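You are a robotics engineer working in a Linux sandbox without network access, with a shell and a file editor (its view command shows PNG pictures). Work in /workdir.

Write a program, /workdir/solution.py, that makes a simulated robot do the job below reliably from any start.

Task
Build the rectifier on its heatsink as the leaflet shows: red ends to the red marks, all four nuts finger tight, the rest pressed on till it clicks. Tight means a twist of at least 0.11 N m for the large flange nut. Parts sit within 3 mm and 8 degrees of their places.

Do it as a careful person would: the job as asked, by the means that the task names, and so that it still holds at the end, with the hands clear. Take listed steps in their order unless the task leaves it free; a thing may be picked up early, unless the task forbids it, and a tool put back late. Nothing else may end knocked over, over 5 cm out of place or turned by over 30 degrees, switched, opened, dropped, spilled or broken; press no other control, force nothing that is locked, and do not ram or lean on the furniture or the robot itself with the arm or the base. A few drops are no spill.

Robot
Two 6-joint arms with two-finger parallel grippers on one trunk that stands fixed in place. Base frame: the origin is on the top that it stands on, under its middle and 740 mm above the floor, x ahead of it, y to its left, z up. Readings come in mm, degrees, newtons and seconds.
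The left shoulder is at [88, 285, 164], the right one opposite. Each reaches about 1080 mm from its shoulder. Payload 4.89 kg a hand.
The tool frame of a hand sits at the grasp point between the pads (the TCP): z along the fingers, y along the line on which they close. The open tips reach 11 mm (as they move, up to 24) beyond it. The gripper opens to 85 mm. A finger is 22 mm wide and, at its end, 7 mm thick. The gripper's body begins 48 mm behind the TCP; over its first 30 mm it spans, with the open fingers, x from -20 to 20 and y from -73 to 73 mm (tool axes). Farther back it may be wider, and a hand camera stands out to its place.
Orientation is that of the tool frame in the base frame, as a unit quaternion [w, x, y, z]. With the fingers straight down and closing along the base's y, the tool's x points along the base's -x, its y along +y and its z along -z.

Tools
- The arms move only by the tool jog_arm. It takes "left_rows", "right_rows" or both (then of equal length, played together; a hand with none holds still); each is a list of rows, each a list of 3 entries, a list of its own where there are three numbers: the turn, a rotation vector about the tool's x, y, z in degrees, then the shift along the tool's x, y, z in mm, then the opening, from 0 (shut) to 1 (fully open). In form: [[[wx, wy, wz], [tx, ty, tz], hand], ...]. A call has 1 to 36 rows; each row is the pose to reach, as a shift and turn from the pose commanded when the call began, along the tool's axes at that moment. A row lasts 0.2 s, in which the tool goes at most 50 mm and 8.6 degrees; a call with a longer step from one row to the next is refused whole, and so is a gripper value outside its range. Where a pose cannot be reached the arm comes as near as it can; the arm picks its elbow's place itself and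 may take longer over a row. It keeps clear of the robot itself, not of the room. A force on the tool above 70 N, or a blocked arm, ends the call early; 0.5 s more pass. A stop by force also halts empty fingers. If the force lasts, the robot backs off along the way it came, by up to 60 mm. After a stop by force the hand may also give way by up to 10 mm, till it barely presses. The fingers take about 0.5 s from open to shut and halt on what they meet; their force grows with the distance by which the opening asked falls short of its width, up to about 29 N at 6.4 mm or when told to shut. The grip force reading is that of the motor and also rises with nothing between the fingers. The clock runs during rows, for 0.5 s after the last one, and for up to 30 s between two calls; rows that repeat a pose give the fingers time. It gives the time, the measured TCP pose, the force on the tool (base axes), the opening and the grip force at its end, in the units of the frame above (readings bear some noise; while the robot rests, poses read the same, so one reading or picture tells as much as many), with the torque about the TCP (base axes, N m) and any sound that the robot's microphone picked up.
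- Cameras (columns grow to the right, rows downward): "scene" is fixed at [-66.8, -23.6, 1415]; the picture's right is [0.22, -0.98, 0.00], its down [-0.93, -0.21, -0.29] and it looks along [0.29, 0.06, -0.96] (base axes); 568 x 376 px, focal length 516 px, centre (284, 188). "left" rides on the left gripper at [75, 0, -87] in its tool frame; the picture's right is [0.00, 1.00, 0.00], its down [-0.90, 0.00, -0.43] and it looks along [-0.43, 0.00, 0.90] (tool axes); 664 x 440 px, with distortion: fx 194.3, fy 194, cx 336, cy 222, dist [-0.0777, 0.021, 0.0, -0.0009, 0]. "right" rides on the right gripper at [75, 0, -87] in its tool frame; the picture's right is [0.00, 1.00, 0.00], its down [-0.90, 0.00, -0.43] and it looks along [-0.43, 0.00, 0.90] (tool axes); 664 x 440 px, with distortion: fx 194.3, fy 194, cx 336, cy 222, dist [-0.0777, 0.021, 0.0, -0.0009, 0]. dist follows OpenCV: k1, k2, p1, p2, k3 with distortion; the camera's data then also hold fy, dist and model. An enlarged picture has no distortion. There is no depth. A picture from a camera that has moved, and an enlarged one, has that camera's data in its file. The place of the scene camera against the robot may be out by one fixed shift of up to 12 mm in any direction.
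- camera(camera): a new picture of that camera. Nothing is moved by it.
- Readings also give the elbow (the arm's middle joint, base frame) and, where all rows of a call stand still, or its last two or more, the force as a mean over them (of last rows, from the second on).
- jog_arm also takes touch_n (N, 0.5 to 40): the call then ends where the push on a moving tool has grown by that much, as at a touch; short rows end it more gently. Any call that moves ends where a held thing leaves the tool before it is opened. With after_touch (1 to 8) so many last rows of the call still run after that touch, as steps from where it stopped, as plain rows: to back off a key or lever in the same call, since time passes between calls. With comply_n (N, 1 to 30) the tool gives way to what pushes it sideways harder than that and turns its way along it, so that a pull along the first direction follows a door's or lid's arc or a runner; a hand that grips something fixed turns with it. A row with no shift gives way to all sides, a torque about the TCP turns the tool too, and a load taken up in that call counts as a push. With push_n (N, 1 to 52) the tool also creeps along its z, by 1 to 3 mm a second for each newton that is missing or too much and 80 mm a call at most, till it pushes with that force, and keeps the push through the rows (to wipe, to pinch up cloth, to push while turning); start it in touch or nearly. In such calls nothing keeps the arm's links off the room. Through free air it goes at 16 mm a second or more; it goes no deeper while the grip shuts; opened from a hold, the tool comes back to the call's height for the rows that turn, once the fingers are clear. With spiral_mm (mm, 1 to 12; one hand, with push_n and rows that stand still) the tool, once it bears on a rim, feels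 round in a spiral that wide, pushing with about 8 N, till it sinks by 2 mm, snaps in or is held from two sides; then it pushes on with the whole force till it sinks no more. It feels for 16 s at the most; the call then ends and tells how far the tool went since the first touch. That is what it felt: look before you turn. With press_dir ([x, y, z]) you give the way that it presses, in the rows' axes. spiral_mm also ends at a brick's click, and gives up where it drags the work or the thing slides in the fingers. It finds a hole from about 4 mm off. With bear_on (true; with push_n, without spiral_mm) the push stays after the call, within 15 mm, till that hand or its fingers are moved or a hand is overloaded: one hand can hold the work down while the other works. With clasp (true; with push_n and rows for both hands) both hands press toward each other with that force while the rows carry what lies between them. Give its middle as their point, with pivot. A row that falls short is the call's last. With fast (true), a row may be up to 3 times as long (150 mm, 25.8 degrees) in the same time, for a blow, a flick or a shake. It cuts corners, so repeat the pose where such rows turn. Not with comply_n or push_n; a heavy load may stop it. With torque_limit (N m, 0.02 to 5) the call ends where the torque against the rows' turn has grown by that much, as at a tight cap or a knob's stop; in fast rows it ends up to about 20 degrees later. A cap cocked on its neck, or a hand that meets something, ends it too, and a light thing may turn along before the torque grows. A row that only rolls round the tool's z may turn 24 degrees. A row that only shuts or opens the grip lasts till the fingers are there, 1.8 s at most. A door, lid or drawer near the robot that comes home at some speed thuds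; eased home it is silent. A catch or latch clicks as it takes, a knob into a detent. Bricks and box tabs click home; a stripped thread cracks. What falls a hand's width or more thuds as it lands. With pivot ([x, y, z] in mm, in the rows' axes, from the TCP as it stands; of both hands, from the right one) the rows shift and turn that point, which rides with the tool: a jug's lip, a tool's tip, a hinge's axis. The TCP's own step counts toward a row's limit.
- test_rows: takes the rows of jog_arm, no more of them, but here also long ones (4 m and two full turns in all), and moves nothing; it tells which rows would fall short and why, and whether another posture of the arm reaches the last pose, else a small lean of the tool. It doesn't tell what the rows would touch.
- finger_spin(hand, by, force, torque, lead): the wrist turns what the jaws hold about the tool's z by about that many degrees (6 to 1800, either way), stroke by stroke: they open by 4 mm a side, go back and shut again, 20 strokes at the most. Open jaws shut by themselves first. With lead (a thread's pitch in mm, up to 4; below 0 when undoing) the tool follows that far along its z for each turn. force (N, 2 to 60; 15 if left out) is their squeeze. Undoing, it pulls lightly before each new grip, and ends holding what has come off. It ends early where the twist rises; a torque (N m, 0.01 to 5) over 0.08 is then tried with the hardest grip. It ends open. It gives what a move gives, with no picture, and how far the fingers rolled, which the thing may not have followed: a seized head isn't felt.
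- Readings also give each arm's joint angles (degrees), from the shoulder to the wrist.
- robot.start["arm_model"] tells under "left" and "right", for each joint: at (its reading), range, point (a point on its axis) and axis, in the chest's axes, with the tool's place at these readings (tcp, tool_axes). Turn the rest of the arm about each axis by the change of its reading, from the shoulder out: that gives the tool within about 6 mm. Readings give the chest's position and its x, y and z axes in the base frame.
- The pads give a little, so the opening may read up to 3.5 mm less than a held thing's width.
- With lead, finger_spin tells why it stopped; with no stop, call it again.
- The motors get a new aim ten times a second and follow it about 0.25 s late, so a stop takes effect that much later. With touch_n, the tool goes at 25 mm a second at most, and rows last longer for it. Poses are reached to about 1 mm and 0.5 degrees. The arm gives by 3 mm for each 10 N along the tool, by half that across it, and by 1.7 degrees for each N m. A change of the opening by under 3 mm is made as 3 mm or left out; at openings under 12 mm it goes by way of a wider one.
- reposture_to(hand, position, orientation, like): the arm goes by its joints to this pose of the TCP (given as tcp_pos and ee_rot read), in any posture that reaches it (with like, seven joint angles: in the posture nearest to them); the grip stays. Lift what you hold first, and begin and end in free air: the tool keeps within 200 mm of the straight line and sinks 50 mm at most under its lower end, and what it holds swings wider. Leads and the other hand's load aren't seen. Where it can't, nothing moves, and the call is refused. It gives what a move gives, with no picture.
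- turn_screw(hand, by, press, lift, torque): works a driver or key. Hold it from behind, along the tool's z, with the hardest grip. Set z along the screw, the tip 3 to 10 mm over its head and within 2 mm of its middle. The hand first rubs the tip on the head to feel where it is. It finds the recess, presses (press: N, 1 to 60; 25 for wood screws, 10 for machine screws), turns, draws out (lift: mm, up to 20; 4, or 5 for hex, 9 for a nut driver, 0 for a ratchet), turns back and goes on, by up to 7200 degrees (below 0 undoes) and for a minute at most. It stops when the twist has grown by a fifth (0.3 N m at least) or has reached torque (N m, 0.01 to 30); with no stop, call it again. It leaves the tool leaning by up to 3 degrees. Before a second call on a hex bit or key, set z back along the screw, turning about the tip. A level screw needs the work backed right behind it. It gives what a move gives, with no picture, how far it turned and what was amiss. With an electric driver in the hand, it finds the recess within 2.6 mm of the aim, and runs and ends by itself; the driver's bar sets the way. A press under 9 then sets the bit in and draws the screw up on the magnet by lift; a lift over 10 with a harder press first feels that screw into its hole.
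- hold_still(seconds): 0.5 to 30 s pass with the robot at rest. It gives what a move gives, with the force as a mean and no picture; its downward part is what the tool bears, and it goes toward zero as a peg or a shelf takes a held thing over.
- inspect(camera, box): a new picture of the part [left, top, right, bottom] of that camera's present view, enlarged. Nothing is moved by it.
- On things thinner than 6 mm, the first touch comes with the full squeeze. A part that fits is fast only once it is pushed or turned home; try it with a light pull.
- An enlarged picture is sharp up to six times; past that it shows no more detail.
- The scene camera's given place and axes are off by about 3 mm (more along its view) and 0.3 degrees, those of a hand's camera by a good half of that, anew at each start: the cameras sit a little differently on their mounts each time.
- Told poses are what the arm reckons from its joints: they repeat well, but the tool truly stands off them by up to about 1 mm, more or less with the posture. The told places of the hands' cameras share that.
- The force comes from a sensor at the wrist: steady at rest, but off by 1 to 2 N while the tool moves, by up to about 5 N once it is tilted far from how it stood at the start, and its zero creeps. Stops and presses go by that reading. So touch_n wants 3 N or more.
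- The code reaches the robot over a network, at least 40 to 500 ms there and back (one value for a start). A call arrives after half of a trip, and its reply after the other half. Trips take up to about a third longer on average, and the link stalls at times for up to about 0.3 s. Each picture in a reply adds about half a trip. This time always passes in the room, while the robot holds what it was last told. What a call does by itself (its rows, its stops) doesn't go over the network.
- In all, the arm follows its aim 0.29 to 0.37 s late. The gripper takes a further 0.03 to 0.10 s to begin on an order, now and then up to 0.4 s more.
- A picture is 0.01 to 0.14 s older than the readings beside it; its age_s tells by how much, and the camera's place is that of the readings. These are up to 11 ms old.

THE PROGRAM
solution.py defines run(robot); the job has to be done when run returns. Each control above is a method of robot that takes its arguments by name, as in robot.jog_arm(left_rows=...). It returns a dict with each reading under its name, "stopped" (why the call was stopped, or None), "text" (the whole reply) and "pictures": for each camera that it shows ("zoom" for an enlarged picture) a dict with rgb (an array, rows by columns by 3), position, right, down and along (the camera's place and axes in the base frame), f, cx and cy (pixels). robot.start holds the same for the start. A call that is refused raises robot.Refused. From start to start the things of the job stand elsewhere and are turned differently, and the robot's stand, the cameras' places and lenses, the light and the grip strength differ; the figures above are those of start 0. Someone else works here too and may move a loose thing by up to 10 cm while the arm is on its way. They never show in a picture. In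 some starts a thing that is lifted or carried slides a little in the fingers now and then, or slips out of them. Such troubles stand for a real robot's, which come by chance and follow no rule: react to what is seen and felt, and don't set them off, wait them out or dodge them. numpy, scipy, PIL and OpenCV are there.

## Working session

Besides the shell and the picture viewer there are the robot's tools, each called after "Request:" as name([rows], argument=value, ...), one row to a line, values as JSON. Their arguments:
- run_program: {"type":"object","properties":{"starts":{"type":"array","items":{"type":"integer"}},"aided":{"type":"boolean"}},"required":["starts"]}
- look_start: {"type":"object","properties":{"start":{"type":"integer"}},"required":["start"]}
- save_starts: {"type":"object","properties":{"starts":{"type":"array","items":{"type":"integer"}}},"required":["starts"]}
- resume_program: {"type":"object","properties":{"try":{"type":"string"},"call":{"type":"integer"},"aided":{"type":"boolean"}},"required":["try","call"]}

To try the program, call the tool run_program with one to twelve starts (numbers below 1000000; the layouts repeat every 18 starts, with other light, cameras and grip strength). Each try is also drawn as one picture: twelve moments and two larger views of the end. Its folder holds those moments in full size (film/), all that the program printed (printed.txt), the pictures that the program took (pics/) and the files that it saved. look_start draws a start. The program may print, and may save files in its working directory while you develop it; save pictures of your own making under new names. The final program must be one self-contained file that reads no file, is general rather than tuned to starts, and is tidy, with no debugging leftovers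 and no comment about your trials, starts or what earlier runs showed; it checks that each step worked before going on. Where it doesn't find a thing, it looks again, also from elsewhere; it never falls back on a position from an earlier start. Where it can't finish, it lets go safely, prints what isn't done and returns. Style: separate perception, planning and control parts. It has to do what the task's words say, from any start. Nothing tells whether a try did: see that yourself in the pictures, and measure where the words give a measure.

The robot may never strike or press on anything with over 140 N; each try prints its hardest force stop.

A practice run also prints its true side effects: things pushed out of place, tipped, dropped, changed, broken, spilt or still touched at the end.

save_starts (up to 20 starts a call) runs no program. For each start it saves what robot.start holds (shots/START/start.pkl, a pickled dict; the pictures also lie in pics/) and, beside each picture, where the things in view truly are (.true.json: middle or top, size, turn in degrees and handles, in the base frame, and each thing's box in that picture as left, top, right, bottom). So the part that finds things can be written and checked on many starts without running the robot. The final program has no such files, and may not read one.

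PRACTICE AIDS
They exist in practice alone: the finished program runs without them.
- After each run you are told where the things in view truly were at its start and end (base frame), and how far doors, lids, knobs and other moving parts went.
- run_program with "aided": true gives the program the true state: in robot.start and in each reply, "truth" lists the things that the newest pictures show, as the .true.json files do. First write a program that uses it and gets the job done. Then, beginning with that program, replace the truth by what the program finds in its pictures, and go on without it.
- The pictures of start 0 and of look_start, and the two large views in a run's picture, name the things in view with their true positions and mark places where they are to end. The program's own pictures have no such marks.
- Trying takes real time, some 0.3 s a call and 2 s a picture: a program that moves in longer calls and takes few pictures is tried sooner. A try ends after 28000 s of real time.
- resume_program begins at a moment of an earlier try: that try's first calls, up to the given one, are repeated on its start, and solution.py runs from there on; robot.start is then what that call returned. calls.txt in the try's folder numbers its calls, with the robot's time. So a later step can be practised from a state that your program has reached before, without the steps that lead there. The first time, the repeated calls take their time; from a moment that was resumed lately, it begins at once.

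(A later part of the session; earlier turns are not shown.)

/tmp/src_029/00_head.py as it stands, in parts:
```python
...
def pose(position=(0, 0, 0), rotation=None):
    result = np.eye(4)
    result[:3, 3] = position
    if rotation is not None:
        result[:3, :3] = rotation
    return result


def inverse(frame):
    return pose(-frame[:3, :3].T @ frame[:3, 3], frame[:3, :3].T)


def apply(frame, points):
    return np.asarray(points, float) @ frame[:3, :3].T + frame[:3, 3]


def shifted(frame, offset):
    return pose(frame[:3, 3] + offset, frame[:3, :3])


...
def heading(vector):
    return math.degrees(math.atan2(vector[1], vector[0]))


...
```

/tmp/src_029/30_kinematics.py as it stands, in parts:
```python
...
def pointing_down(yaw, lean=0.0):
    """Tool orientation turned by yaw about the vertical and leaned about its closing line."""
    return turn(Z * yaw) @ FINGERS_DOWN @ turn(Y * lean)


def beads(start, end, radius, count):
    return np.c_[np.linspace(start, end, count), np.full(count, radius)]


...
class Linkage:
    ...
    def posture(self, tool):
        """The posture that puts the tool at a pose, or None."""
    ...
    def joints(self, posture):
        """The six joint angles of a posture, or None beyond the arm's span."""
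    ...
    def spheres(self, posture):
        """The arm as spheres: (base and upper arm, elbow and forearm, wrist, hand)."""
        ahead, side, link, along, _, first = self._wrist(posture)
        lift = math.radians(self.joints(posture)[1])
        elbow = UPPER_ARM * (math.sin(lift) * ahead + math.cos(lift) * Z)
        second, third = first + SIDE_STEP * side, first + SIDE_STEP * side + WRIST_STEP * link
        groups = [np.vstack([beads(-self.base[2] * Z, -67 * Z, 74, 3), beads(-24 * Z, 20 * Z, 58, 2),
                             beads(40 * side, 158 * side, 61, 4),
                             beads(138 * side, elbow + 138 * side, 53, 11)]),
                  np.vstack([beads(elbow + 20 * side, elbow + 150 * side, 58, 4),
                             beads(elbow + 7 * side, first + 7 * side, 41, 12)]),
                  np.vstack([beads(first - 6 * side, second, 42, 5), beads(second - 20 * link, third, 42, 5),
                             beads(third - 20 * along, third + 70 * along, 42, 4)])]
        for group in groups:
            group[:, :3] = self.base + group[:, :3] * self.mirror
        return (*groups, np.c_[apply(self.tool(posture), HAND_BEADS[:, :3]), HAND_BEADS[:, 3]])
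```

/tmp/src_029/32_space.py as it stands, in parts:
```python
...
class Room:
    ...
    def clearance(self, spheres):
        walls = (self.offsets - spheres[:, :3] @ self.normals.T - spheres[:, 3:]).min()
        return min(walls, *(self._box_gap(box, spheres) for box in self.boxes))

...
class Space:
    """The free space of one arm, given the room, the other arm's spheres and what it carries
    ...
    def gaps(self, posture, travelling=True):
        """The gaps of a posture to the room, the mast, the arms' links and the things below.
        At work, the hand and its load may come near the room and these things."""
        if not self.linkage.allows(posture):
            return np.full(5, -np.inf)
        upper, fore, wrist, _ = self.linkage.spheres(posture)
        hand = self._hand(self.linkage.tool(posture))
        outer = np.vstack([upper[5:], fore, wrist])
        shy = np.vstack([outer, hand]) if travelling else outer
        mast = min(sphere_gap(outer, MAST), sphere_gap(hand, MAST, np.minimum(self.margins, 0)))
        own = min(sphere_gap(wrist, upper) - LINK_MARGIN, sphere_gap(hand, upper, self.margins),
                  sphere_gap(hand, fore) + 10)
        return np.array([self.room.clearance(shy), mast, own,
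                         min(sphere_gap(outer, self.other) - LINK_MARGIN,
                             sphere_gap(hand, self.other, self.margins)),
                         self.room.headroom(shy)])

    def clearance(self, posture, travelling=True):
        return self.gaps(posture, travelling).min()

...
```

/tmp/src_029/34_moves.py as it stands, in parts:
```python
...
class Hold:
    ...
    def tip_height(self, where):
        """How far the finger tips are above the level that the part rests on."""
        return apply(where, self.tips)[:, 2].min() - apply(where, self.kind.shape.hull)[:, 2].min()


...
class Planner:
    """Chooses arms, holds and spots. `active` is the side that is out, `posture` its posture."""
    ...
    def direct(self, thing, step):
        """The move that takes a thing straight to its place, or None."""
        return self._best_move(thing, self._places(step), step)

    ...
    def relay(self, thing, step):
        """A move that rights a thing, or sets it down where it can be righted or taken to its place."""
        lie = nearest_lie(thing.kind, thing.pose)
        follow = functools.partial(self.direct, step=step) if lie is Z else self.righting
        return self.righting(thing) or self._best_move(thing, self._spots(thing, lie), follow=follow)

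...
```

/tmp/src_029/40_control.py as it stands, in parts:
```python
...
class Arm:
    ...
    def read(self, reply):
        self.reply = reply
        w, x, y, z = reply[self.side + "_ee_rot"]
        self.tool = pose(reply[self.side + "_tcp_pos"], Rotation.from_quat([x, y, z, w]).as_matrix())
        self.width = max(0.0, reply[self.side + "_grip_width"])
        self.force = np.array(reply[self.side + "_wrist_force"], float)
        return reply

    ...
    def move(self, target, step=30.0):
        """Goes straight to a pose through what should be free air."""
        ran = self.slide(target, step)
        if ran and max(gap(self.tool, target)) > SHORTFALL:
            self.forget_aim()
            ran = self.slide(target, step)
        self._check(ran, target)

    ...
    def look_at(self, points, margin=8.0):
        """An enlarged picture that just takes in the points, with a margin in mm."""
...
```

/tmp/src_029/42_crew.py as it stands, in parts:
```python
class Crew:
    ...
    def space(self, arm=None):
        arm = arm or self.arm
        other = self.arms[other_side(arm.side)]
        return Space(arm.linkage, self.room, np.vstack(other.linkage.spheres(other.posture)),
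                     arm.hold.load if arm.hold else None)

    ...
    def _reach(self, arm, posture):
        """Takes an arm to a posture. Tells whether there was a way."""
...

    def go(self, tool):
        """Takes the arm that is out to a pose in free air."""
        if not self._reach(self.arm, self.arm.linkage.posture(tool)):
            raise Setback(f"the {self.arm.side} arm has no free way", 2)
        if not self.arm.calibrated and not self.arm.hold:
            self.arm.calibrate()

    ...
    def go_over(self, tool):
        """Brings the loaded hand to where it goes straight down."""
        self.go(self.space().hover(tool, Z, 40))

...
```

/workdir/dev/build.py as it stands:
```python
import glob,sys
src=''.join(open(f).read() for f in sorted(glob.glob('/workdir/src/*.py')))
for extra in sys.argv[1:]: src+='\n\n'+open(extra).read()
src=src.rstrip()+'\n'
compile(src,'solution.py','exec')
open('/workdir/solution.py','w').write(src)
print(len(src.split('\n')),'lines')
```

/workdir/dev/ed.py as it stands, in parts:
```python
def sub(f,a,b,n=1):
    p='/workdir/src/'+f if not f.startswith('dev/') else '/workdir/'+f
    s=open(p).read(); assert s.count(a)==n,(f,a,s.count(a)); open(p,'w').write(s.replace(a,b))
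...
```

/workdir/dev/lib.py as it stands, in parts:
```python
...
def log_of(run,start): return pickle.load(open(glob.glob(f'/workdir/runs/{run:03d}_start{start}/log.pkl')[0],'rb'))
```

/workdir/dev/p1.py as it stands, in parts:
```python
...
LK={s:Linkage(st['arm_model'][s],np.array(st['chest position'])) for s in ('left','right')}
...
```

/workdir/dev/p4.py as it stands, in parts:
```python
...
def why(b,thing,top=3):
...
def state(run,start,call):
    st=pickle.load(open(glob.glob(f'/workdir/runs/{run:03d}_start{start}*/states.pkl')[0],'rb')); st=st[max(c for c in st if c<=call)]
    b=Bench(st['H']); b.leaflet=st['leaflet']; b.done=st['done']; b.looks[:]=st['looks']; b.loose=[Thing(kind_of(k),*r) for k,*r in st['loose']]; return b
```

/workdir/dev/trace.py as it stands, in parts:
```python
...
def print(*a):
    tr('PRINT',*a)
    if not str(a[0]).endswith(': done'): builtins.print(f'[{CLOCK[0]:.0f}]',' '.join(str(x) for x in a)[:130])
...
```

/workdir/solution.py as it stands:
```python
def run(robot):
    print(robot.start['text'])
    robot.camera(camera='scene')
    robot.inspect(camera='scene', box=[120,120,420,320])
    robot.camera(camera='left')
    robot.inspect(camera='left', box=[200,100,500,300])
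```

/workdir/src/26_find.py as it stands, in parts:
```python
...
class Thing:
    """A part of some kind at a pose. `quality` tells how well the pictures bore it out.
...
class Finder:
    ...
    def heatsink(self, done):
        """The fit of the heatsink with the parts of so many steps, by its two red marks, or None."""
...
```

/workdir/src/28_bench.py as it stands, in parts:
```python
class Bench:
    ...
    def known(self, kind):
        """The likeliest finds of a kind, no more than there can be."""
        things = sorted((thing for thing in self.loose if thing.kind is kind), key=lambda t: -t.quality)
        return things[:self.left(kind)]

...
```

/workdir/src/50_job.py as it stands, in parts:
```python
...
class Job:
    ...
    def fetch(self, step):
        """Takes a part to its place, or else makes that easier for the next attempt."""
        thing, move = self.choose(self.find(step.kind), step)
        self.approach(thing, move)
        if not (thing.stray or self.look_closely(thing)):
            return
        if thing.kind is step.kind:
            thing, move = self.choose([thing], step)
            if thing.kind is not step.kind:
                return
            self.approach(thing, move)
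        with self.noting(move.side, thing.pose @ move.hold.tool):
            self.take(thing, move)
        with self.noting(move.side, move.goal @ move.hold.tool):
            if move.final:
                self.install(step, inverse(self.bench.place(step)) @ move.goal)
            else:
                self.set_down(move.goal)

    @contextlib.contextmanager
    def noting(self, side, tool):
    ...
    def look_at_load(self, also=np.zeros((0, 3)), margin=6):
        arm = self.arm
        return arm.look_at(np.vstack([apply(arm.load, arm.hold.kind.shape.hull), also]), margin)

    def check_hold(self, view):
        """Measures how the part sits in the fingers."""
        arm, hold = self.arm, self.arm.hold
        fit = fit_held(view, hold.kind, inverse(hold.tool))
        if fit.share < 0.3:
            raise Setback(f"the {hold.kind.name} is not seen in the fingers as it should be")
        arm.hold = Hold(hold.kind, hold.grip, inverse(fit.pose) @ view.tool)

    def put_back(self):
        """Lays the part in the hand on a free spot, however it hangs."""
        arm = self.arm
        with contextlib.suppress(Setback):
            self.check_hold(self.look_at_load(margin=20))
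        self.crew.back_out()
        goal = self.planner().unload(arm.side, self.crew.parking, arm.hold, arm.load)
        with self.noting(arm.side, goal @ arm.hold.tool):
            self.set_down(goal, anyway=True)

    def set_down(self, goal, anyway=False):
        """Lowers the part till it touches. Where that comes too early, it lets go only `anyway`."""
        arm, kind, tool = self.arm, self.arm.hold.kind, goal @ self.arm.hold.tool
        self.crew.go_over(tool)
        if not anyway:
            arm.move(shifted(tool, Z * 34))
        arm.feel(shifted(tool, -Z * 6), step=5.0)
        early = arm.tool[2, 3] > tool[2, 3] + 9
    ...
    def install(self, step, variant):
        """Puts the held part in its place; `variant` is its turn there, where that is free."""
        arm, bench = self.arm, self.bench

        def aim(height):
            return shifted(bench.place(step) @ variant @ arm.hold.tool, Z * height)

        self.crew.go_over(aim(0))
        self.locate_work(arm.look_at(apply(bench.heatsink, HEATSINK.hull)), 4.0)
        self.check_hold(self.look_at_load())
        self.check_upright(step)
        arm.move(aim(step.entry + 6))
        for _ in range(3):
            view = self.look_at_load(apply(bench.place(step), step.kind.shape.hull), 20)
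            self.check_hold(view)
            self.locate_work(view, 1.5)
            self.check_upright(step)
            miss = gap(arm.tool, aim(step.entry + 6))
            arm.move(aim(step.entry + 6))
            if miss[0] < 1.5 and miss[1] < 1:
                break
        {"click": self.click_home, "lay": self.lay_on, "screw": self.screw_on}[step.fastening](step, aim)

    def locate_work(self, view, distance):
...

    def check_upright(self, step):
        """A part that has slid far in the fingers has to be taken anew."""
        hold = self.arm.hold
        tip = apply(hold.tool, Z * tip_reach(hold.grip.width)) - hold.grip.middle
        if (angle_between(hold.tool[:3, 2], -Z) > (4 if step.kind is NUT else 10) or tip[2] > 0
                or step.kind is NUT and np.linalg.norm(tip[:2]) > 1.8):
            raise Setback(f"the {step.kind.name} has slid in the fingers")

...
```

View /workdir/v/a.png

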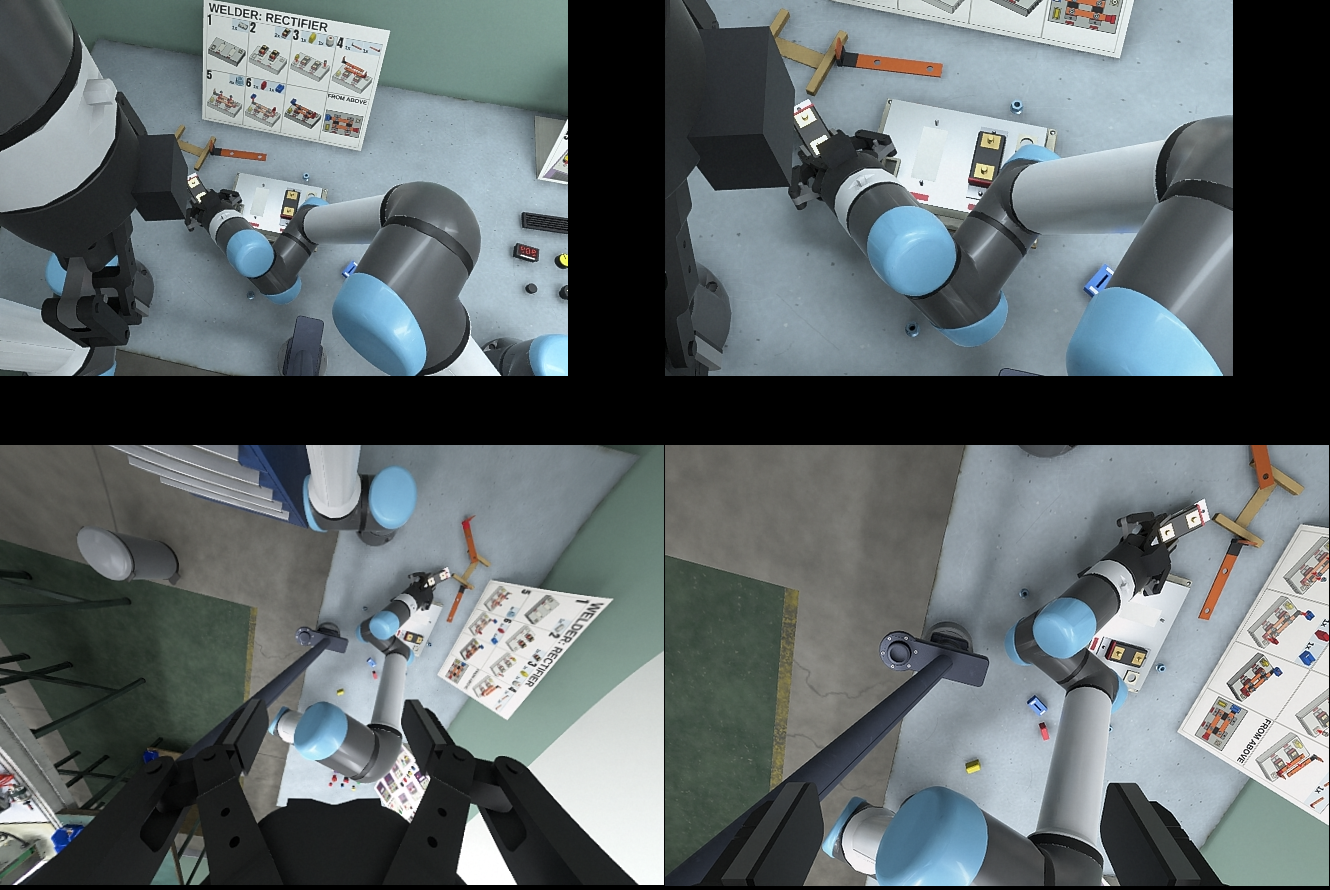

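```bash
cd /workdir; cat > dev/q8.py <<'E'
exec(open('/workdir/dev/p4.py').read())
L=log_of(28,74); b=state(28,74,336); print(b.heatsink[:3,3],b.leaflet[:3,3],heading(b.leaflet[:3,0]))
P=Planner(b,LK,'left',PARKING[0]); S=Space(LK['left'],P.room,P.parked['left',0])
for n in (155,156,157):
    T=L[n]['view']['tool']; p=LK['left'].posture(T); print(n,T[:3,3],T[:3,2],p,LK['left'].joints(p),S.gaps(p,False))
    for nm,g in zip(('upper','fore','wrist'),LK['left'].spheres(p)): print(nm,[s.round().tolist() for s in (g[-3:] if nm!='wrist' else g[::2])])
print([t for t in L[156]['truth'] if t['name'] in('leaflet','finned heatsink')])
E
python3 dev/q8.py; grep -n "^33[6-9]\|^34[0-3]" runs/028_start74/calls.txt; grep -l "leant" runs/*/trace.txt runs/*/printed.txt 2>/dev/null
```

```text
[316.66  25.4   45.98] [534.64  25.58  -0.12] -89.95056186011188
155 [ 451.46 -102.82   86.55] [-0.19  0.11 -0.97] [ 40.44 592.3  180.26  12.63  -2.35   9.98] [ 40.44  34.3   81.54 103.2   87.65   9.98] [ 84.96 186.47 119.79 273.76  53.1 ]
upper [[116.0, 191.0, 445.0, 53.0], [135.0, 175.0, 480.0, 53.0], [153.0, 160.0, 515.0, 53.0]]
fore [[457.0, 72.0, 375.0, 41.0], [482.0, 51.0, 360.0, 41.0], [506.0, 30.0, 344.0, 41.0]]
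wrist [[515.0, 40.0, 344.0, 42.0], [469.0, -13.0, 344.0, 42.0], [424.0, -66.0, 344.0, 42.0], [431.0, -73.0, 342.0, 42.0], [476.0, -111.0, 329.0, 42.0], [502.0, -132.0, 342.0, 42.0], [490.0, -125.0, 283.0, 42.0]]
156 [ 458.09 -103.63   44.96] [-0.57  0.38 -0.73] [ 39.56 731.45 125.81  42.9   -3.82   4.09] [39.56 56.58 49.46 63.14 86.18  4.09] [ 15.92 172.35 121.47 337.13  53.1 ]
upper [[191.0, 133.0, 351.0, 53.0], [218.0, 110.0, 375.0, 53.0], [246.0, 88.0, 398.0, 53.0]]
fore [[567.0, -8.0, 310.0, 41.0], [593.0, -30.0, 300.0, 41.0], [619.0, -51.0, 290.0, 41.0]]
wrist [[628.0, -41.0, 290.0, 42.0], [583.0, -95.0, 290.0, 42.0], [539.0, -149.0, 290.0, 42.0], [544.0, -154.0, 283.0, 42.0], [578.0, -182.0, 242.0, 42.0], [606.0, -204.0, 236.0, 42.0], [572.0, -181.0, 193.0, 42.0]]
157 [444.56 -94.25  25.95] [-0.57  0.38 -0.73] [ 39.56 714.44 106.93  42.77  -4.14   4.48] [39.56 54.84 55.74 67.81 85.86  4.48] [ 16.32 173.5  121.84 329.41  53.1 ]
upper [[186.0, 136.0, 360.0, 53.0], [213.0, 114.0, 384.0, 53.0], [240.0, 92.0, 409.0, 53.0]]
fore [[555.0, 2.0, 296.0, 41.0], [581.0, -19.0, 284.0, 41.0], [606.0, -41.0, 271.0, 41.0]]
wrist [[615.0, -30.0, 271.0, 42.0], [570.0, -84.0, 271.0, 42.0], [525.0, -138.0, 271.0, 42.0], [531.0, -143.0, 264.0, 42.0], [565.0, -171.0, 223.0, 42.0], [593.0, -193.0, 218.0, 42.0], [559.0, -170.0, 174.0, 42.0]]
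[{'name': 'finned heatsink', 'centre': [315.0, 25.0, 33.0], 'size': [200.0, 130.0, 49.0], 'yaw': -90.0, 'tilt': 0, 'foot_top_z': [8.0, 57.0]}, {'name': 'leaflet', 'centre': [629.0, 25.0, 133.0], 'size': [420.0, 193.0, 265.0], 'yaw': -90.0, 'tilt': 0, 'foot_top_z': [0.0, 265.0]}]
336:336 416.5 s jog_arm
337:337 418.3 s jog_arm
338:338 418.4 s inspect
339:339 421.1 s jog_arm
340:340 422.2 s jog_arm
341:341 422.4 s inspect
342:342 423.4 s jog_arm
343:343 425.1 s jog_arm
runs/028_start74/trace.txt
runs/029_start108/trace.txt
runs/030_start108/printed.txt
```

```bash
cd /workdir; python3 dev/p1.py > /tmp/p1_before.txt & python3 - <<'E'
import time; time.sleep(3)
exec(open('/workdir/dev/ed.py').read())
sub('30_kinematics.py','''beads(elbow + 7 * side, first + 7 * side, 41, 12)]),''','''beads(elbow + 7 * side, elbow + 1.1 * (first - elbow) + 7 * side, 42, 13)]),''')
sub('32_space.py','''        shy = np.vstack([outer, hand]) if travelling else outer
''','''        wrist_caps = 2 * wrist[[5, 10]] - wrist[[6, 11]]
        shy = np.vstack([outer, wrist_caps, hand if travelling else hand[:0]])
''')
sub('42_crew.py','''    def go(self, tool):
        """Takes the arm that is out to a pose in free air."""
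        if not self._reach(self.arm, self.arm.linkage.posture(tool)):
''','''    def has_room(self, tool):
        """Whether the links of the arm that is out are clear of everything with the tool at a pose."""
        return self.space().clearance(self.arm.linkage.posture(tool), False) > 1

    def go(self, tool):
        """Takes the arm that is out to a pose in free air."""
        if not (self.has_room(tool) and self._reach(self.arm, self.arm.linkage.posture(tool))):
''')
sub('50_job.py','''            else:
                self.set_down(move.goal)
''','''            else:
                self.set_down(move.goal, move.hold)
''')
sub('50_job.py','''            self.set_down(goal, anyway=True)

    def set_down(self, goal, anyway=False):
        """Lowers the part till it touches. Where that comes too early, it lets go only `anyway`."""
        arm, kind, tool = self.arm, self.arm.hold.kind, goal @ self.arm.hold.tool
        self.crew.go_over(tool)
        if not anyway:
            arm.move(shifted(tool, Z * 34))
''','''            self.set_down(goal, arm.hold, anyway=True)

    def set_down(self, goal, planned, anyway=False):
        """Lowers the part till it touches. Where that comes too early, it lets go only `anyway`.
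        A part that has swung out of the planned hold is left to swing back as it touches."""
        arm, kind, tool = self.arm, planned.kind, goal @ self.arm.hold.tool
        if gap(arm.hold.tool, planned.tool)[1] > 15 or not self.crew.has_room(tool):
            tool = goal @ planned.tool
        self.crew.go_over(tool)
        if not anyway:
            lowest = apply(tool @ inverse(arm.hold.tool), kind.shape.hull)[:, 2].min()
            arm.move(shifted(tool, Z * (34 - lowest)))
''')
sub('50_job.py','''        self.crew.go_over(aim(0))
        self.locate_work(arm.look_at(apply(bench.heatsink, HEATSINK.hull)), 4.0)
        self.check_hold(self.look_at_load())
        self.check_upright(step)
''','''        self.check_upright(step, aim(0))
        self.crew.go_over(aim(0))
        self.locate_work(arm.look_at(apply(bench.heatsink, HEATSINK.hull)), 4.0)
        self.check_hold(self.look_at_load())
        self.check_upright(step, aim(0))
''')
sub('50_job.py','''            self.check_upright(step)
''','''            self.check_upright(step, aim(0))
''')
sub('50_job.py','''    def check_upright(self, step):
        """A part that has slid far in the fingers has to be taken anew."""''','''    def check_upright(self, step, tool):
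        """A part has to be taken anew if it has slid too far to be fitted with the tool at a pose."""''')
sub('50_job.py','''                or step.kind is NUT and np.linalg.norm(tip[:2]) > 1.8):''','''                or step.kind is NUT and np.linalg.norm(tip[:2]) > 1.8 or not self.crew.has_room(tool)):''')
E
python3 dev/p1.py > /tmp/p1_after.txt; wait; diff <(sed 's/([0-9]*s)//g' /tmp/p1_before.txt) <(sed 's/([0-9]*s)//g' /tmp/p1_after.txt)
```

```text
6c6
< 5 True mod:r1 mod:r4g1 cap:r1 swi:r0 lin:r1g1 lin:r10>relay[439. 287.][ 367. -165.] lin:l8L45 1:l0 2:l0 3:l7L15>relay[91. 67.][336. -96.] 3:l0 4:l0 boo:l1 sen:l1g1
---
> 5 True mod:r1 mod:r4g1 cap:r1 swi:r0 lin:r1g1 lin:r10>relay[439. 287.][ 367. -165.] lin:l12L45 1:l1 2:l0 3:l7L15>relay[91. 67.][336. -96.] 3:l0 4:l0 boo:l1 sen:l1g1
```

```bash
cd /workdir; cat > dev/q6.py <<'E'
exec(open('/workdir/dev/p4.py').read())
b=state(29,124,424); b.done=4; L=log_of(29,124)
T=[d['pose'] for n,d in L[283]['calls'] if n=='stray'][0]
for t in (Thing(RED_LINK,T,0.95,True), state(29,124,181).known(RED_LINK)[0]):
    b.loose=[x for x in b.loose if x.kind is not RED_LINK]+[t]
    print(t.middle,t.stray); why(b,t,4)
    P=Planner(b,LK,'right',LK['right'].posture(pose((275,-60,390),pointing_down(0)))); t0=time.time()
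    m=P.direct(t,STEPS[4]) or P.relay(t,STEPS[4]); print(m and (m.side,t.kind.grips.index(m.hold.grip),m.cost,m.opening,m.goal[:3,3],m.goal[2,:3],m.hold.tool[:3,3],m.hold.tip_height(m.goal),time.time()-t0))
E
python3 dev/q6.py
```

```text
[296.2  297.46  40.94] True
   heatsink [316. 125.] thing [296. 297.  41.] 32 391 ok 26
      1.0 left 4 1 0 [147. 170.  34. 341.  53.] 3.0 7 19
      1.0 right 4 1 0 [206. 112. 102. 102.  53.] 3.0 7 19
      1.0 left 4 -1 0 [147. 170.  47. 341.  53.] 3.0 7 19
      1.0 right 4 -1 0 [206. 112.  88. 120.  53.] 3.0 7 19
('right', 4, np.float64(14.16382199564331), 36, array([415.29, -75.03,  -0.65]), array([0., 0., 1.]), array([-12.  ,   0.  ,  23.28]), np.float64(-1.5500000000000007), 3.4818031787872314)
[293.3  294.25  30.47] False
   heatsink [316. 125.] thing [293. 294.  30.] 34 355 ok 0
      -4.1 right 1 1 -45 [259.  41.  50.  50.  53.] -2.1 0 32
      -4.1 right 1 -1 45 [259.  41.  20.  50.  53.] -2.1 0 32
      -5.4 left 0 1 -45 [ 98. 172. 108. 326.  53.] -3.4 0 38
      -5.4 left 0 -1 45 [ 98. 172. 108. 326.  53.] -3.4 0 38
None
```

```bash
cd /workdir; python3 dev/build.py dev/trace.py; python3 -m pyflakes solution.py 2>/dev/null | head
```

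```text
2851 lines
```

Request:
run_program(starts=[142,126,130,133,160,127,128,129,132,136,140,131])

```text
start 142: the program ran to its end; ended at 1084 s after 344 calls; force stops 0; side effects: none; picture: runs/031_start142/film.png
truly, at the start (base frame, mm): red sleeved link middle [296.0, 297.0, 41.0], turned -55.0 degrees; black sleeved link middle [510.0, 441.0, 21.0], turned -93.0 degrees; diode module middle [439.0, 156.0, 18.0], turned 10.0 degrees; large flange nut middle [379.0, -193.0, 6.0], turned 44.0 degrees; large flange nut middle [208.0, -186.0, 6.0], turned -105.0 degrees; diode module middle [188.0, 356.0, 18.0], turned 172.0 degrees; large flange nut middle [176.0, -28.0, 6.0], turned 25.0 degrees; large flange nut middle [177.0, -260.0, 6.0], turned -165.0 degrees; terminal boot middle [104.0, 59.0, 14.0], turned 163.0 degrees; current sensor middle [289.0, -68.0, 9.0], turned -122.0 degrees; thermal switch middle [470.0, -144.0, 10.0], turned -68.0 degrees; snubber capacitor middle [444.0, 60.0, 13.0], turned -134.0 degrees; leaflet middle [620.0, 137.0, 133.0], turned -93.0 degrees; finned heatsink middle [315.0, 125.0, 33.0], turned -90.0 degrees; link rest middle [291.0, 335.0, 7.0], turned -91.0 degrees; amp meter middle [330.0, -450.0, 12.0], turned -96.0 degrees
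truly, at the end (base frame, mm): red sleeved link middle [295.0, 107.0, 93.0], turned -90.0 degrees; black sleeved link middle [334.0, 142.0, 93.0], turned 90.0 degrees; diode module middle [315.0, 89.0, 64.0], turned -90.0 degrees; large flange nut middle [295.0, 89.0, 81.0], turned -117.0 degrees; large flange nut middle [335.0, 88.0, 81.0], turned 68.0 degrees; diode module middle [315.0, 161.0, 64.0], turned -90.0 degrees; large flange nut middle [295.0, 161.0, 81.0], turned -177.0 degrees; large flange nut middle [335.0, 160.0, 81.0], turned -26.0 degrees; terminal boot middle [295.0, 40.0, 104.0], turned -89.0 degrees; current sensor middle [334.0, 209.0, 99.0], turned -90.0 degrees; thermal switch middle [350.0, 47.0, 56.0], turned -37.0 degrees; snubber capacitor middle [279.0, 202.0, 59.0], turned -90.0 degrees

start 126: the program ran to its end; ended at 1155 s after 404 calls; force stops 0; side effects: none; picture: runs/031_start126/film.png
truly, at the start (base frame, mm): red sleeved link middle [389.0, 455.0, 32.0], turned 129.0 degrees; black sleeved link middle [451.0, 250.0, 21.0], turned 94.0 degrees; diode module middle [186.0, 390.0, 18.0], turned -138.0 degrees; large flange nut middle [376.0, -82.0, 6.0], turned 52.0 degrees; large flange nut middle [113.0, 136.0, 6.0], turned 118.0 degrees; diode module middle [154.0, 227.0, 18.0], turned 63.0 degrees; large flange nut middle [409.0, -212.0, 6.0], turned 65.0 degrees; large flange nut middle [422.0, 71.0, 6.0], turned 23.0 degrees; terminal boot middle [243.0, -121.0, 14.0], turned -146.0 degrees; current sensor middle [211.0, -71.0, 9.0], turned 59.0 degrees; thermal switch middle [364.0, -161.0, 10.0], turned 39.0 degrees; snubber capacitor middle [121.0, -246.0, 13.0], turned -53.0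 degrees; leaflet middle [623.0, 157.0, 133.0], turned -91.0 degrees; link rest middle [442.0, 376.0, 7.0], turned -101.0 degrees; finned heatsink middle [315.0, 125.0, 33.0], turned -90.0 degrees
truly, at the end (base frame, mm): red sleeved link middle [295.0, 108.0, 93.0], turned -90.0 degrees; black sleeved link middle [336.0, 143.0, 93.0], turned 89.0 degrees; diode module middle [315.0, 161.0, 64.0], turned -90.0 degrees; large flange nut middle [335.0, 161.0, 81.0], turned -119.0 degrees; large flange nut middle [295.0, 161.0, 81.0], turned -57.0 degrees; diode module middle [315.0, 89.0, 64.0], turned -90.0 degrees; large flange nut middle [335.0, 89.0, 81.0], turned 179.0 degrees; large flange nut middle [295.0, 89.0, 81.0], turned 119.0 degrees; terminal boot middle [295.0, 41.0, 104.0], turned 89.0 degrees; current sensor middle [336.0, 210.0, 99.0], turned 89.0 degrees; thermal switch middle [350.0, 47.0, 56.0], turned 101.0 degrees; snubber capacitor middle [279.0, 203.0, 59.0], turned -90.0 degrees
[100] second diode module: the spot for the part is not free
[834] nut 4: the large flange nut has moved
[1032] terminal boot: the part has left the fingers
[1079] terminal boot: the part has left the fingers

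start 130: the program ran to its end; ended at 1000 s after 343 calls; force stops 0; side effects: none; picture: runs/031_start130/film.png
truly, at the start (base frame, mm): red sleeved link middle [267.0, 536.0, 21.0], turned -7.0 degrees; black sleeved link middle [456.0, 261.0, 21.0], turned 71.0 degrees; diode module middle [188.0, 409.0, 18.0], turned -130.0 degrees; large flange nut middle [254.0, 27.0, 6.0], turned -47.0 degrees; large flange nut middle [416.0, 68.0, 6.0], turned -144.0 degrees; diode module middle [145.0, 187.0, 18.0], turned 89.0 degrees; large flange nut middle [418.0, 351.0, 6.0], turned 178.0 degrees; large flange nut middle [343.0, 39.0, 6.0], turned -23.0 degrees; terminal boot middle [407.0, 2.0, 14.0], turned 162.0 degrees; current sensor middle [209.0, -109.0, 9.0], turned -125.0 degrees; thermal switch middle [462.0, 92.0, 10.0], turned -50.0 degrees; snubber capacitor middle [170.0, 89.0, 13.0], turned -20.0 degrees; finned heatsink middle [315.0, 225.0, 33.0], turned -90.0 degrees; link rest middle [410.0, 460.0, 7.0], turned -90.0 degrees; leaflet middle [629.0, 225.0, 133.0], turned -90.0 degrees
truly, at the end (base frame, mm): red sleeved link middle [295.0, 206.0, 93.0], turned -90.0 degrees; black sleeved link middle [335.0, 243.0, 93.0], turned 90.0 degrees; diode module middle [315.0, 261.0, 64.0], turned -90.0 degrees; large flange nut middle [295.0, 260.0, 81.0], turned 122.0 degrees; large flange nut middle [295.0, 188.0, 81.0], turned -18.0 degrees; diode module middle [315.0, 189.0, 64.0], turned -90.0 degrees; large flange nut middle [335.0, 189.0, 81.0], turned -84.0 degrees; large flange nut middle [335.0, 261.0, 81.0], turned 158.0 degrees; terminal boot middle [296.0, 140.0, 104.0], turned 90.0 degrees; current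 sensor middle [335.0, 310.0, 99.0], turned 90.0 degrees; thermal switch middle [350.0, 147.0, 56.0], turned -49.0 degrees; snubber capacitor middle [279.0, 303.0, 59.0], turned 90.0 degrees
[85] second diode module: the spot for the part is not free
[153] snubber capacitor: the part has left the fingers

start 133: the program ran to its end; ended at 1090 s after 330 calls; force stops 0; side effects: none; picture: runs/031_start133/film.png
truly, at the start (base frame, mm): red sleeved link middle [52.0, 139.0, 21.0], turned 97.0 degrees; black sleeved link middle [313.0, 421.0, 21.0], turned -65.0 degrees; diode module middle [357.0, 148.0, 18.0], turned -126.0 degrees; large flange nut middle [130.0, -141.0, 6.0], turned -76.0 degrees; diode module middle [198.0, 422.0, 18.0], turned 159.0 degrees; large flange nut middle [202.0, 203.0, 6.0], turned -170.0 degrees; large flange nut middle [143.0, -242.0, 6.0], turned 80.0 degrees; terminal boot middle [202.0, -168.0, 14.0], turned -94.0 degrees; current sensor middle [368.0, -11.0, 9.0], turned -6.0 degrees; snubber capacitor middle [255.0, -186.0, 13.0], turned -59.0 degrees; leaflet middle [529.0, 25.0, 133.0], turned -90.0 degrees; link rest middle [263.0, 289.0, 7.0], turned -77.0 degrees; finned heatsink middle [215.0, 25.0, 33.0], turned -90.0 degrees
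truly, at the end (base frame, mm): red sleeved link middle [195.0, 7.0, 93.0], turned -90.0 degrees; black sleeved link middle [235.0, 44.0, 93.0], turned 90.0 degrees; diode module middle [215.0, -11.0, 64.0], turned -90.0 degrees; large flange nut middle [195.0, -11.0, 81.0], turned -3.0 degrees; diode module middle [215.0, 61.0, 64.0], turned -90.0 degrees; large flange nut middle [234.0, 61.0, 81.0], turned -58.0 degrees; large flange nut middle [195.0, 62.0, 81.0], turned -148.0 degrees; terminal boot middle [195.0, -59.0, 104.0], turned -90.0 degrees; current sensor middle [235.0, 111.0, 99.0], turned -90.0 degrees; snubber capacitor middle [179.0, 103.0, 59.0], turned 90.0 degrees

start 160: the program ran to its end; ended at 1223 s after 361 calls; force stops 0; side effects: none; picture: runs/031_start160/film.png
truly, at the start (base frame, mm): red sleeved link middle [296.0, 297.0, 41.0], turned -55.0 degrees; black sleeved link middle [510.0, 441.0, 21.0], turned -93.0 degrees; diode module middle [439.0, 156.0, 18.0], turned 10.0 degrees; large flange nut middle [379.0, -193.0, 6.0], turned 44.0 degrees; large flange nut middle [177.0, -260.0, 6.0], turned -165.0 degrees; terminal boot middle [104.0, 59.0, 14.0], turned 163.0 degrees; current sensor middle [289.0, -68.0, 9.0], turned -122.0 degrees; thermal switch middle [470.0, -144.0, 10.0], turned -68.0 degrees; snubber capacitor middle [444.0, 60.0, 13.0], turned -134.0 degrees; leaflet middle [620.0, 137.0, 133.0], turned -93.0 degrees; link rest middle [291.0, 335.0, 7.0], turned -91.0 degrees; finned heatsink middle [315.0, 125.0, 33.0], turned -90.0 degrees
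truly, at the end (base frame, mm): red sleeved link middle [296.0, 106.0, 93.0], turned -90.0 degrees; black sleeved link middle [335.0, 143.0, 93.0], turned 90.0 degrees; diode module middle [315.0, 89.0, 64.0], turned -90.0 degrees; large flange nut middle [295.0, 89.0, 81.0], turned -116.0 degrees; large flange nut middle [335.0, 160.0, 81.0], turned 93.0 degrees; diode module middle [315.0, 161.0, 64.0], turned -91.0 degrees; large flange nut middle [295.0, 161.0, 81.0], turned -146.0 degrees; terminal boot middle [296.0, 39.0, 104.0], turned -90.0 degrees; current sensor middle [335.0, 210.0, 99.0], turned -90.0 degrees; thermal switch middle [350.0, 47.0, 56.0], turned -38.0 degrees; snubber capacitor middle [279.0, 203.0, 59.0], turned -90.0 degrees

start 127: the program ran to its end; ended at 1034 s after 352 calls; force stops 0; side effects: none; picture: runs/031_start127/film.png
truly, at the start (base frame, mm): red sleeved link middle [450.0, 380.0, 21.0], turned -165.0 degrees; black sleeved link middle [460.0, 41.0, 21.0], turned -52.0 degrees; diode module middle [164.0, -39.0, 18.0], turned 166.0 degrees; large flange nut middle [316.0, -302.0, 6.0], turned 135.0 degrees; large flange nut middle [383.0, -271.0, 6.0], turned 64.0 degrees; diode module middle [273.0, 334.0, 18.0], turned -24.0 degrees; large flange nut middle [308.0, 171.0, 6.0], turned 85.0 degrees; large flange nut middle [476.0, -224.0, 6.0], turned 20.0 degrees; terminal boot middle [357.0, -179.0, 14.0], turned -108.0 degrees; current sensor middle [159.0, -273.0, 9.0], turned -101.0 degrees; thermal switch middle [264.0, -257.0, 10.0], turned -146.0 degrees; snubber capacitor middle [217.0, -295.0, 13.0], turned -173.0 degrees; leaflet middle [629.0, 3.0, 133.0], turned -90.0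 degrees; link rest middle [410.0, 260.0, 7.0], turned -90.0 degrees
truly, at the end (base frame, mm): red sleeved link middle [295.0, 6.0, 93.0], turned -90.0 degrees; black sleeved link middle [334.0, 42.0, 93.0], turned 90.0 degrees; diode module middle [315.0, 61.0, 64.0], turned -90.0 degrees; large flange nut middle [295.0, 61.0, 81.0], turned -55.0 degrees; large flange nut middle [335.0, 61.0, 81.0], turned -118.0 degrees; diode module middle [315.0, -11.0, 64.0], turned -90.0 degrees; large flange nut middle [335.0, -11.0, 81.0], turned -55.0 degrees; large flange nut middle [295.0, -12.0, 81.0], turned -174.0 degrees; terminal boot middle [295.0, -61.0, 104.0], turned -90.0 degrees; current sensor middle [334.0, 109.0, 99.0], turned -90.0 degrees; thermal switch middle [350.0, -53.0, 56.0], turned -180.0 degrees; snubber capacitor middle [279.0, 103.0, 59.0], turned 90.0 degrees
[217] red link: the part has left the fingers
[266] black link: the part has left the fingers

start 128: the program ran to its end; ended at 1093 s after 349 calls; force stops 0; side effects: none; picture: runs/031_start128/film.png
truly, at the start (base frame, mm): red sleeved link middle [226.0, 363.0, 21.0], turned -14.0 degrees; black sleeved link middle [489.0, 233.0, 21.0], turned -98.0 degrees; diode module middle [125.0, 74.0, 18.0], turned 143.0 degrees; large flange nut middle [214.0, -189.0, 6.0], turned 172.0 degrees; large flange nut middle [316.0, 195.0, 6.0], turned 67.0 degrees; diode module middle [280.0, 285.0, 18.0], turned -90.0 degrees; large flange nut middle [265.0, -117.0, 6.0], turned 43.0 degrees; terminal boot middle [421.0, -164.0, 14.0], turned 169.0 degrees; current sensor middle [153.0, -276.0, 9.0], turned 46.0 degrees; thermal switch middle [492.0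, -69.0, 10.0], turned 3.0 degrees; snubber capacitor middle [466.0, -16.0, 13.0], turned -128.0 degrees; leaflet middle [629.0, 25.0, 133.0], turned -90.0 degrees; link rest middle [410.0, 260.0, 7.0], turned -90.0 degrees; finned heatsink middle [315.0, 25.0, 33.0], turned -90.0 degrees; amp meter middle [330.0, -550.0, 12.0], turned -96.0 degrees; vent grille middle [415.0, -600.0, 8.0], turned -87.0 degrees
truly, at the end (base frame, mm): red sleeved link middle [295.0, 7.0, 93.0], turned -89.0 degrees; black sleeved link middle [335.0, 43.0, 93.0], turned 90.0 degrees; diode module middle [315.0, 61.0, 64.0], turned -90.0 degrees; large flange nut middle [295.0, -11.0, 81.0], turned -115.0 degrees; large flange nut middle [335.0, 61.0, 81.0], turned -144.0 degrees; diode module middle [315.0, -11.0, 64.0], turned -89.0 degrees; large flange nut middle [295.0, 61.0, 81.0], turned 154.0 degrees; large flange nut middle [335.0, -11.0, 81.0], turned -145.0 degrees; terminal boot middle [295.0, -60.0, 104.0], turned 91.0 degrees; current sensor middle [334.0, 110.0, 99.0], turned 90.0 degrees; thermal switch middle [350.0, -53.0, 56.0], turned 63.0 degrees; snubber capacitor middle [279.0, 103.0, 59.0], turned 90.0 degrees
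[234] red link: the red sleeved link has moved
[266] red link: the red sleeved link has slid in the fingers
[316] black link: the part has left the fingers

start 129: the program ran to its end; ended at 1167 s after 337 calls; force stops 0; side effects: none; picture: runs/031_start129/film.png
truly, at the start (base frame, mm): red sleeved link middle [155.0, 137.0, 21.0], turned -1.0 degrees; black sleeved link middle [449.0, 289.0, 21.0], turned -167.0 degrees; diode module middle [113.0, 36.0, 18.0], turned 6.0 degrees; large flange nut middle [288.0, -310.0, 6.0], turned -113.0 degrees; large flange nut middle [497.0, -157.0, 6.0], turned -21.0 degrees; diode module middle [111.0, 236.0, 18.0], turned -175.0 degrees; large flange nut middle [359.0, -245.0, 6.0], turned 110.0 degrees; large flange nut middle [477.0, -80.0, 6.0], turned 178.0 degrees; terminal boot middle [390.0, -291.0, 14.0], turned -167.0 degrees; current sensor middle [435.0, -127.0, 9.0], turned 74.0 degrees; thermal switch middle [431.0, -185.0, 10.0], turned -158.0 degrees; snubber capacitor middle [197.0, -105.0, 13.0], turned -57.0 degrees; leaflet middle [629.0, -75.0, 133.0], turned -90.0 degrees; vent grille middle [415.0, -700.0, 8.0], turned -87.0 degrees; amp meter middle [330.0, -650.0, 12.0], turned -96.0 degrees; leaflet middle [629.0, -895.0, 133.0], turned -90.0 degrees
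truly, at the end (base frame, mm): red sleeved link middle [295.0, -93.0, 93.0], turned -90.0 degrees; black sleeved link middle [334.0, -57.0, 93.0], turned 90.0 degrees; diode module middle [315.0, -39.0, 64.0], turned -89.0 degrees; large flange nut middle [335.0, -111.0, 81.0], turned 6.0 degrees; large flange nut middle [295.0, -111.0, 81.0], turned 155.0 degrees; diode module middle [315.0, -111.0, 64.0], turned -90.0 degrees; large flange nut middle [335.0, -39.0, 81.0], turned -85.0 degrees; large flange nut middle [295.0, -39.0, 81.0], turned -23.0 degrees; terminal boot middle [296.0, -160.0, 104.0], turned 90.0 degrees; current sensor middle [334.0, 10.0, 99.0], turned 90.0 degrees; thermal switch middle [350.0, -153.0, 56.0], turned -58.0 degrees; snubber capacitor middle [279.0, 3.0, 59.0], turned -90.0 degrees
[187] thermal switch: the thermal switch has moved
[303] black link: it does not go over the studs

start 132: the program ran to its end; ended at 1003 s after 317 calls; force stops 0; side effects: none; picture: runs/031_start132/film.png
truly, at the start (base frame, mm): red sleeved link middle [486.0, 219.0, 21.0], turned 97.0 degrees; black sleeved link middle [400.0, 288.0, 21.0], turned -87.0 degrees; large flange nut middle [285.0, -302.0, 6.0], turned 63.0 degrees; diode module middle [463.0, -77.0, 18.0], turned 163.0 degrees; large flange nut middle [484.0, -168.0, 6.0], turned -5.0 degrees; large flange nut middle [221.0, -127.0, 6.0], turned 44.0 degrees; terminal boot middle [486.0, -208.0, 14.0], turned -135.0 degrees; current sensor middle [186.0, -368.0, 9.0], turned 180.0 degrees; thermal switch middle [260.0, -255.0, 10.0], turned -107.0 degrees; snubber capacitor middle [412.0, -289.0, 13.0], turned 13.0 degrees; leaflet middle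 [619.0, -88.0, 133.0], turned -90.0 degrees; link rest middle [410.0, 160.0, 7.0], turned -90.0 degrees; finned heatsink middle [315.0, -75.0, 33.0], turned -90.0 degrees; amp meter middle [330.0, -650.0, 12.0], turned -96.0 degrees; vent grille middle [415.0, -700.0, 8.0], turned -87.0 degrees; black dust cap middle [250.0, -660.0, 10.0], turned -90.0 degrees
truly, at the end (base frame, mm): red sleeved link middle [294.0, -93.0, 93.0], turned -90.0 degrees; black sleeved link middle [335.0, -56.0, 93.0], turned 90.0 degrees; diode module middle [315.0, -111.0, 64.0], turned -90.0 degrees; large flange nut middle [295.0, -111.0, 81.0], turned -115.0 degrees; large flange nut middle [295.0, -39.0, 81.0], turned -145.0 degrees; diode module middle [315.0, -39.0, 64.0], turned -89.0 degrees; large flange nut middle [335.0, -38.0, 81.0], turned 155.0 degrees; large flange nut middle [335.0, -111.0, 81.0], turned 124.0 degrees; terminal boot middle [295.0, -159.0, 104.0], turned -90.0 degrees; current sensor middle [335.0, 11.0, 99.0], turned -90.0 degrees; thermal switch middle [350.0, -152.0, 56.0], turned -103.0 degrees; snubber capacitor middle [279.0, 3.0, 59.0], turned 90.0 degrees
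[210] black link: the part has left the fingers

start 136: the program ran to its end; ended at 1030 s after 300 calls; force stops 0; side effects: none; picture: runs/031_start136/film.png
truly, at the start (base frame, mm): red sleeved link middle [178.0, 293.0, 21.0], turned 0.0 degrees; black sleeved link middle [421.0, 340.0, 21.0], turned 167.0 degrees; diode module middle [414.0, 164.0, 18.0], turned -88.0 degrees; large flange nut middle [312.0, -156.0, 6.0], turned -114.0 degrees; large flange nut middle [172.0, -118.0, 6.0], turned 30.0 degrees; diode module middle [390.0, 432.0, 18.0], turned -88.0 degrees; large flange nut middle [449.0, -107.0, 6.0], turned 113.0 degrees; large flange nut middle [491.0, -331.0, 6.0], turned -115.0 degrees; terminal boot middle [217.0, -244.0, 14.0], turned -100.0 degrees; current sensor middle [332.0, -286.0, 9.0], turned 151.0 degrees; thermal switch middle [402.0, -152.0, 10.0], turned -97.0 degrees; snubber capacitor middle [454.0, -231.0, 13.0], turned 106.0 degrees; leaflet middle [613.0, 32.0, 133.0], turned -92.0 degrees; finned heatsink middle [315.0, 25.0, 33.0], turned -90.0 degrees; vent grille middle [415.0, -600.0, 8.0], turned -87.0 degrees; amp meter middle [330.0, -550.0, 12.0], turned -96.0 degrees
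truly, at the end (base frame, mm): red sleeved link middle [295.0, 7.0, 93.0], turned -90.0 degrees; black sleeved link middle [335.0, 43.0, 93.0], turned 90.0 degrees; diode module middle [315.0, -11.0, 64.0], turned -90.0 degrees; large flange nut middle [335.0, -11.0, 81.0], turned 63.0 degrees; large flange nut middle [334.0, 61.0, 81.0], turned -175.0 degrees; diode module middle [314.0, 61.0, 64.0], turned -90.0 degrees; large flange nut middle [294.0, 61.0, 81.0], turned -54.0 degrees; large flange nut middle [295.0, -11.0, 81.0], turned 92.0 degrees; terminal boot middle [295.0, -60.0, 104.0], turned -90.0 degrees; current sensor middle [335.0, 110.0, 99.0], turned 90.0 degrees; thermal switch middle [350.0, -53.0, 56.0], turned -39.0 degrees; snubber capacitor middle [278.0, 103.0, 59.0], turned 90.0 degrees
[78] second diode module: the left arm fell short of its pose

start 140: the program ran to its end; ended at 897 s after 278 calls; force stops 0; side effects: none; picture: runs/031_start140/film.png
truly, at the start (base frame, mm): red sleeved link middle [236.0, 241.0, 21.0], turned 175.0 degrees; black sleeved link middle [454.0, 276.0, 21.0], turned -152.0 degrees; diode module middle [152.0, -205.0, 18.0], turned 158.0 degrees; large flange nut middle [434.0, -142.0, 6.0], turned 1.0 degrees; large flange nut middle [462.0, -257.0, 6.0], turned 58.0 degrees; diode module middle [197.0, 74.0, 18.0], turned 3.0 degrees; large flange nut middle [185.0, -89.0, 6.0], turned 50.0 degrees; large flange nut middle [524.0, -361.0, 6.0], turned -60.0 degrees; terminal boot middle [336.0, -313.0, 14.0], turned 59.0 degrees; current sensor middle [183.0, -22.0, 9.0], turned 90.0 degrees; thermal switch middle [343.0, -276.0, 10.0], turned 16.0 degrees; snubber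 capacitor middle [408.0, -227.0, 13.0], turned 49.0 degrees; leaflet middle [601.0, -87.0, 133.0], turned -90.0 degrees; link rest middle [410.0, 160.0, 7.0], turned -90.0 degrees
truly, at the end (base frame, mm): red sleeved link middle [294.0, -93.0, 93.0], turned -90.0 degrees; black sleeved link middle [335.0, -57.0, 93.0], turned 90.0 degrees; diode module middle [315.0, -39.0, 64.0], turned -90.0 degrees; large flange nut middle [335.0, -39.0, 81.0], turned 126.0 degrees; large flange nut middle [295.0, -111.0, 81.0], turned -114.0 degrees; diode module middle [315.0, -111.0, 64.0], turned -90.0 degrees; large flange nut middle [295.0, -39.0, 81.0], turned 155.0 degrees; large flange nut middle [335.0, -111.0, 81.0], turned 157.0 degrees; terminal boot middle [294.0, -160.0, 104.0], turned 90.0 degrees; current sensor middle [335.0, 10.0, 99.0], turned 90.0 degrees; thermal switch middle [350.0, -153.0, 56.0], turned 45.0 degrees; snubber capacitor middle [279.0, 3.0, 59.0], turned -90.0 degrees

start 131: the program ran to its end; ended at 1199 s after 394 calls; force stops 0; side effects: none; picture: runs/031_start131/film.png
truly, at the start (base frame, mm): red sleeved link middle [150.0, 120.0, 21.0], turned -88.0 degrees; black sleeved link middle [438.0, 288.0, 11.0], turned 8.0 degrees; diode module middle [229.0, 417.0, 18.0], turned 25.0 degrees; large flange nut middle [481.0, -36.0, 6.0], turned 81.0 degrees; diode module middle [177.0, 282.0, 18.0], turned 18.0 degrees; large flange nut middle [242.0, -9.0, 6.0], turned -146.0 degrees; large flange nut middle [483.0, 128.0, 6.0], turned -61.0 degrees; terminal boot middle [278.0, -99.0, 14.0], turned 88.0 degrees; current sensor middle [376.0, -50.0, 9.0], turned 31.0 degrees; thermal switch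 middle [278.0, -262.0, 10.0], turned -71.0 degrees; snubber capacitor middle [141.0, -63.0, 13.0], turned 171.0 degrees; leaflet middle [629.0, 125.0, 133.0], turned -90.0 degrees; link rest middle [417.0, 380.0, 7.0], turned -103.0 degrees; finned heatsink middle [315.0, 125.0, 33.0], turned -90.0 degrees
truly, at the end (base frame, mm): red sleeved link middle [296.0, 107.0, 93.0], turned -89.0 degrees; black sleeved link middle [335.0, 143.0, 93.0], turned 90.0 degrees; diode module middle [315.0, 161.0, 64.0], turned -90.0 degrees; large flange nut middle [335.0, 89.0, 81.0], turned 2.0 degrees; large flange nut middle [335.0, 161.0, 81.0], turned -121.0 degrees; diode module middle [315.0, 89.0, 64.0], turned -90.0 degrees; large flange nut middle [295.0, 161.0, 81.0], turned -58.0 degrees; large flange nut middle [295.0, 89.0, 81.0], turned 58.0 degrees; terminal boot middle [296.0, 40.0, 104.0], turned 91.0 degrees; current sensor middle [335.0, 210.0, 99.0], turned 90.0 degrees; thermal switch middle [350.0, 47.0, 56.0], turned -71.0 degrees; snubber capacitor middle [279.0, 203.0, 59.0], turned 89.0 degrees
[142] snubber capacitor: the part has left the fingers
[265] red link: it does not go over the studs
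```

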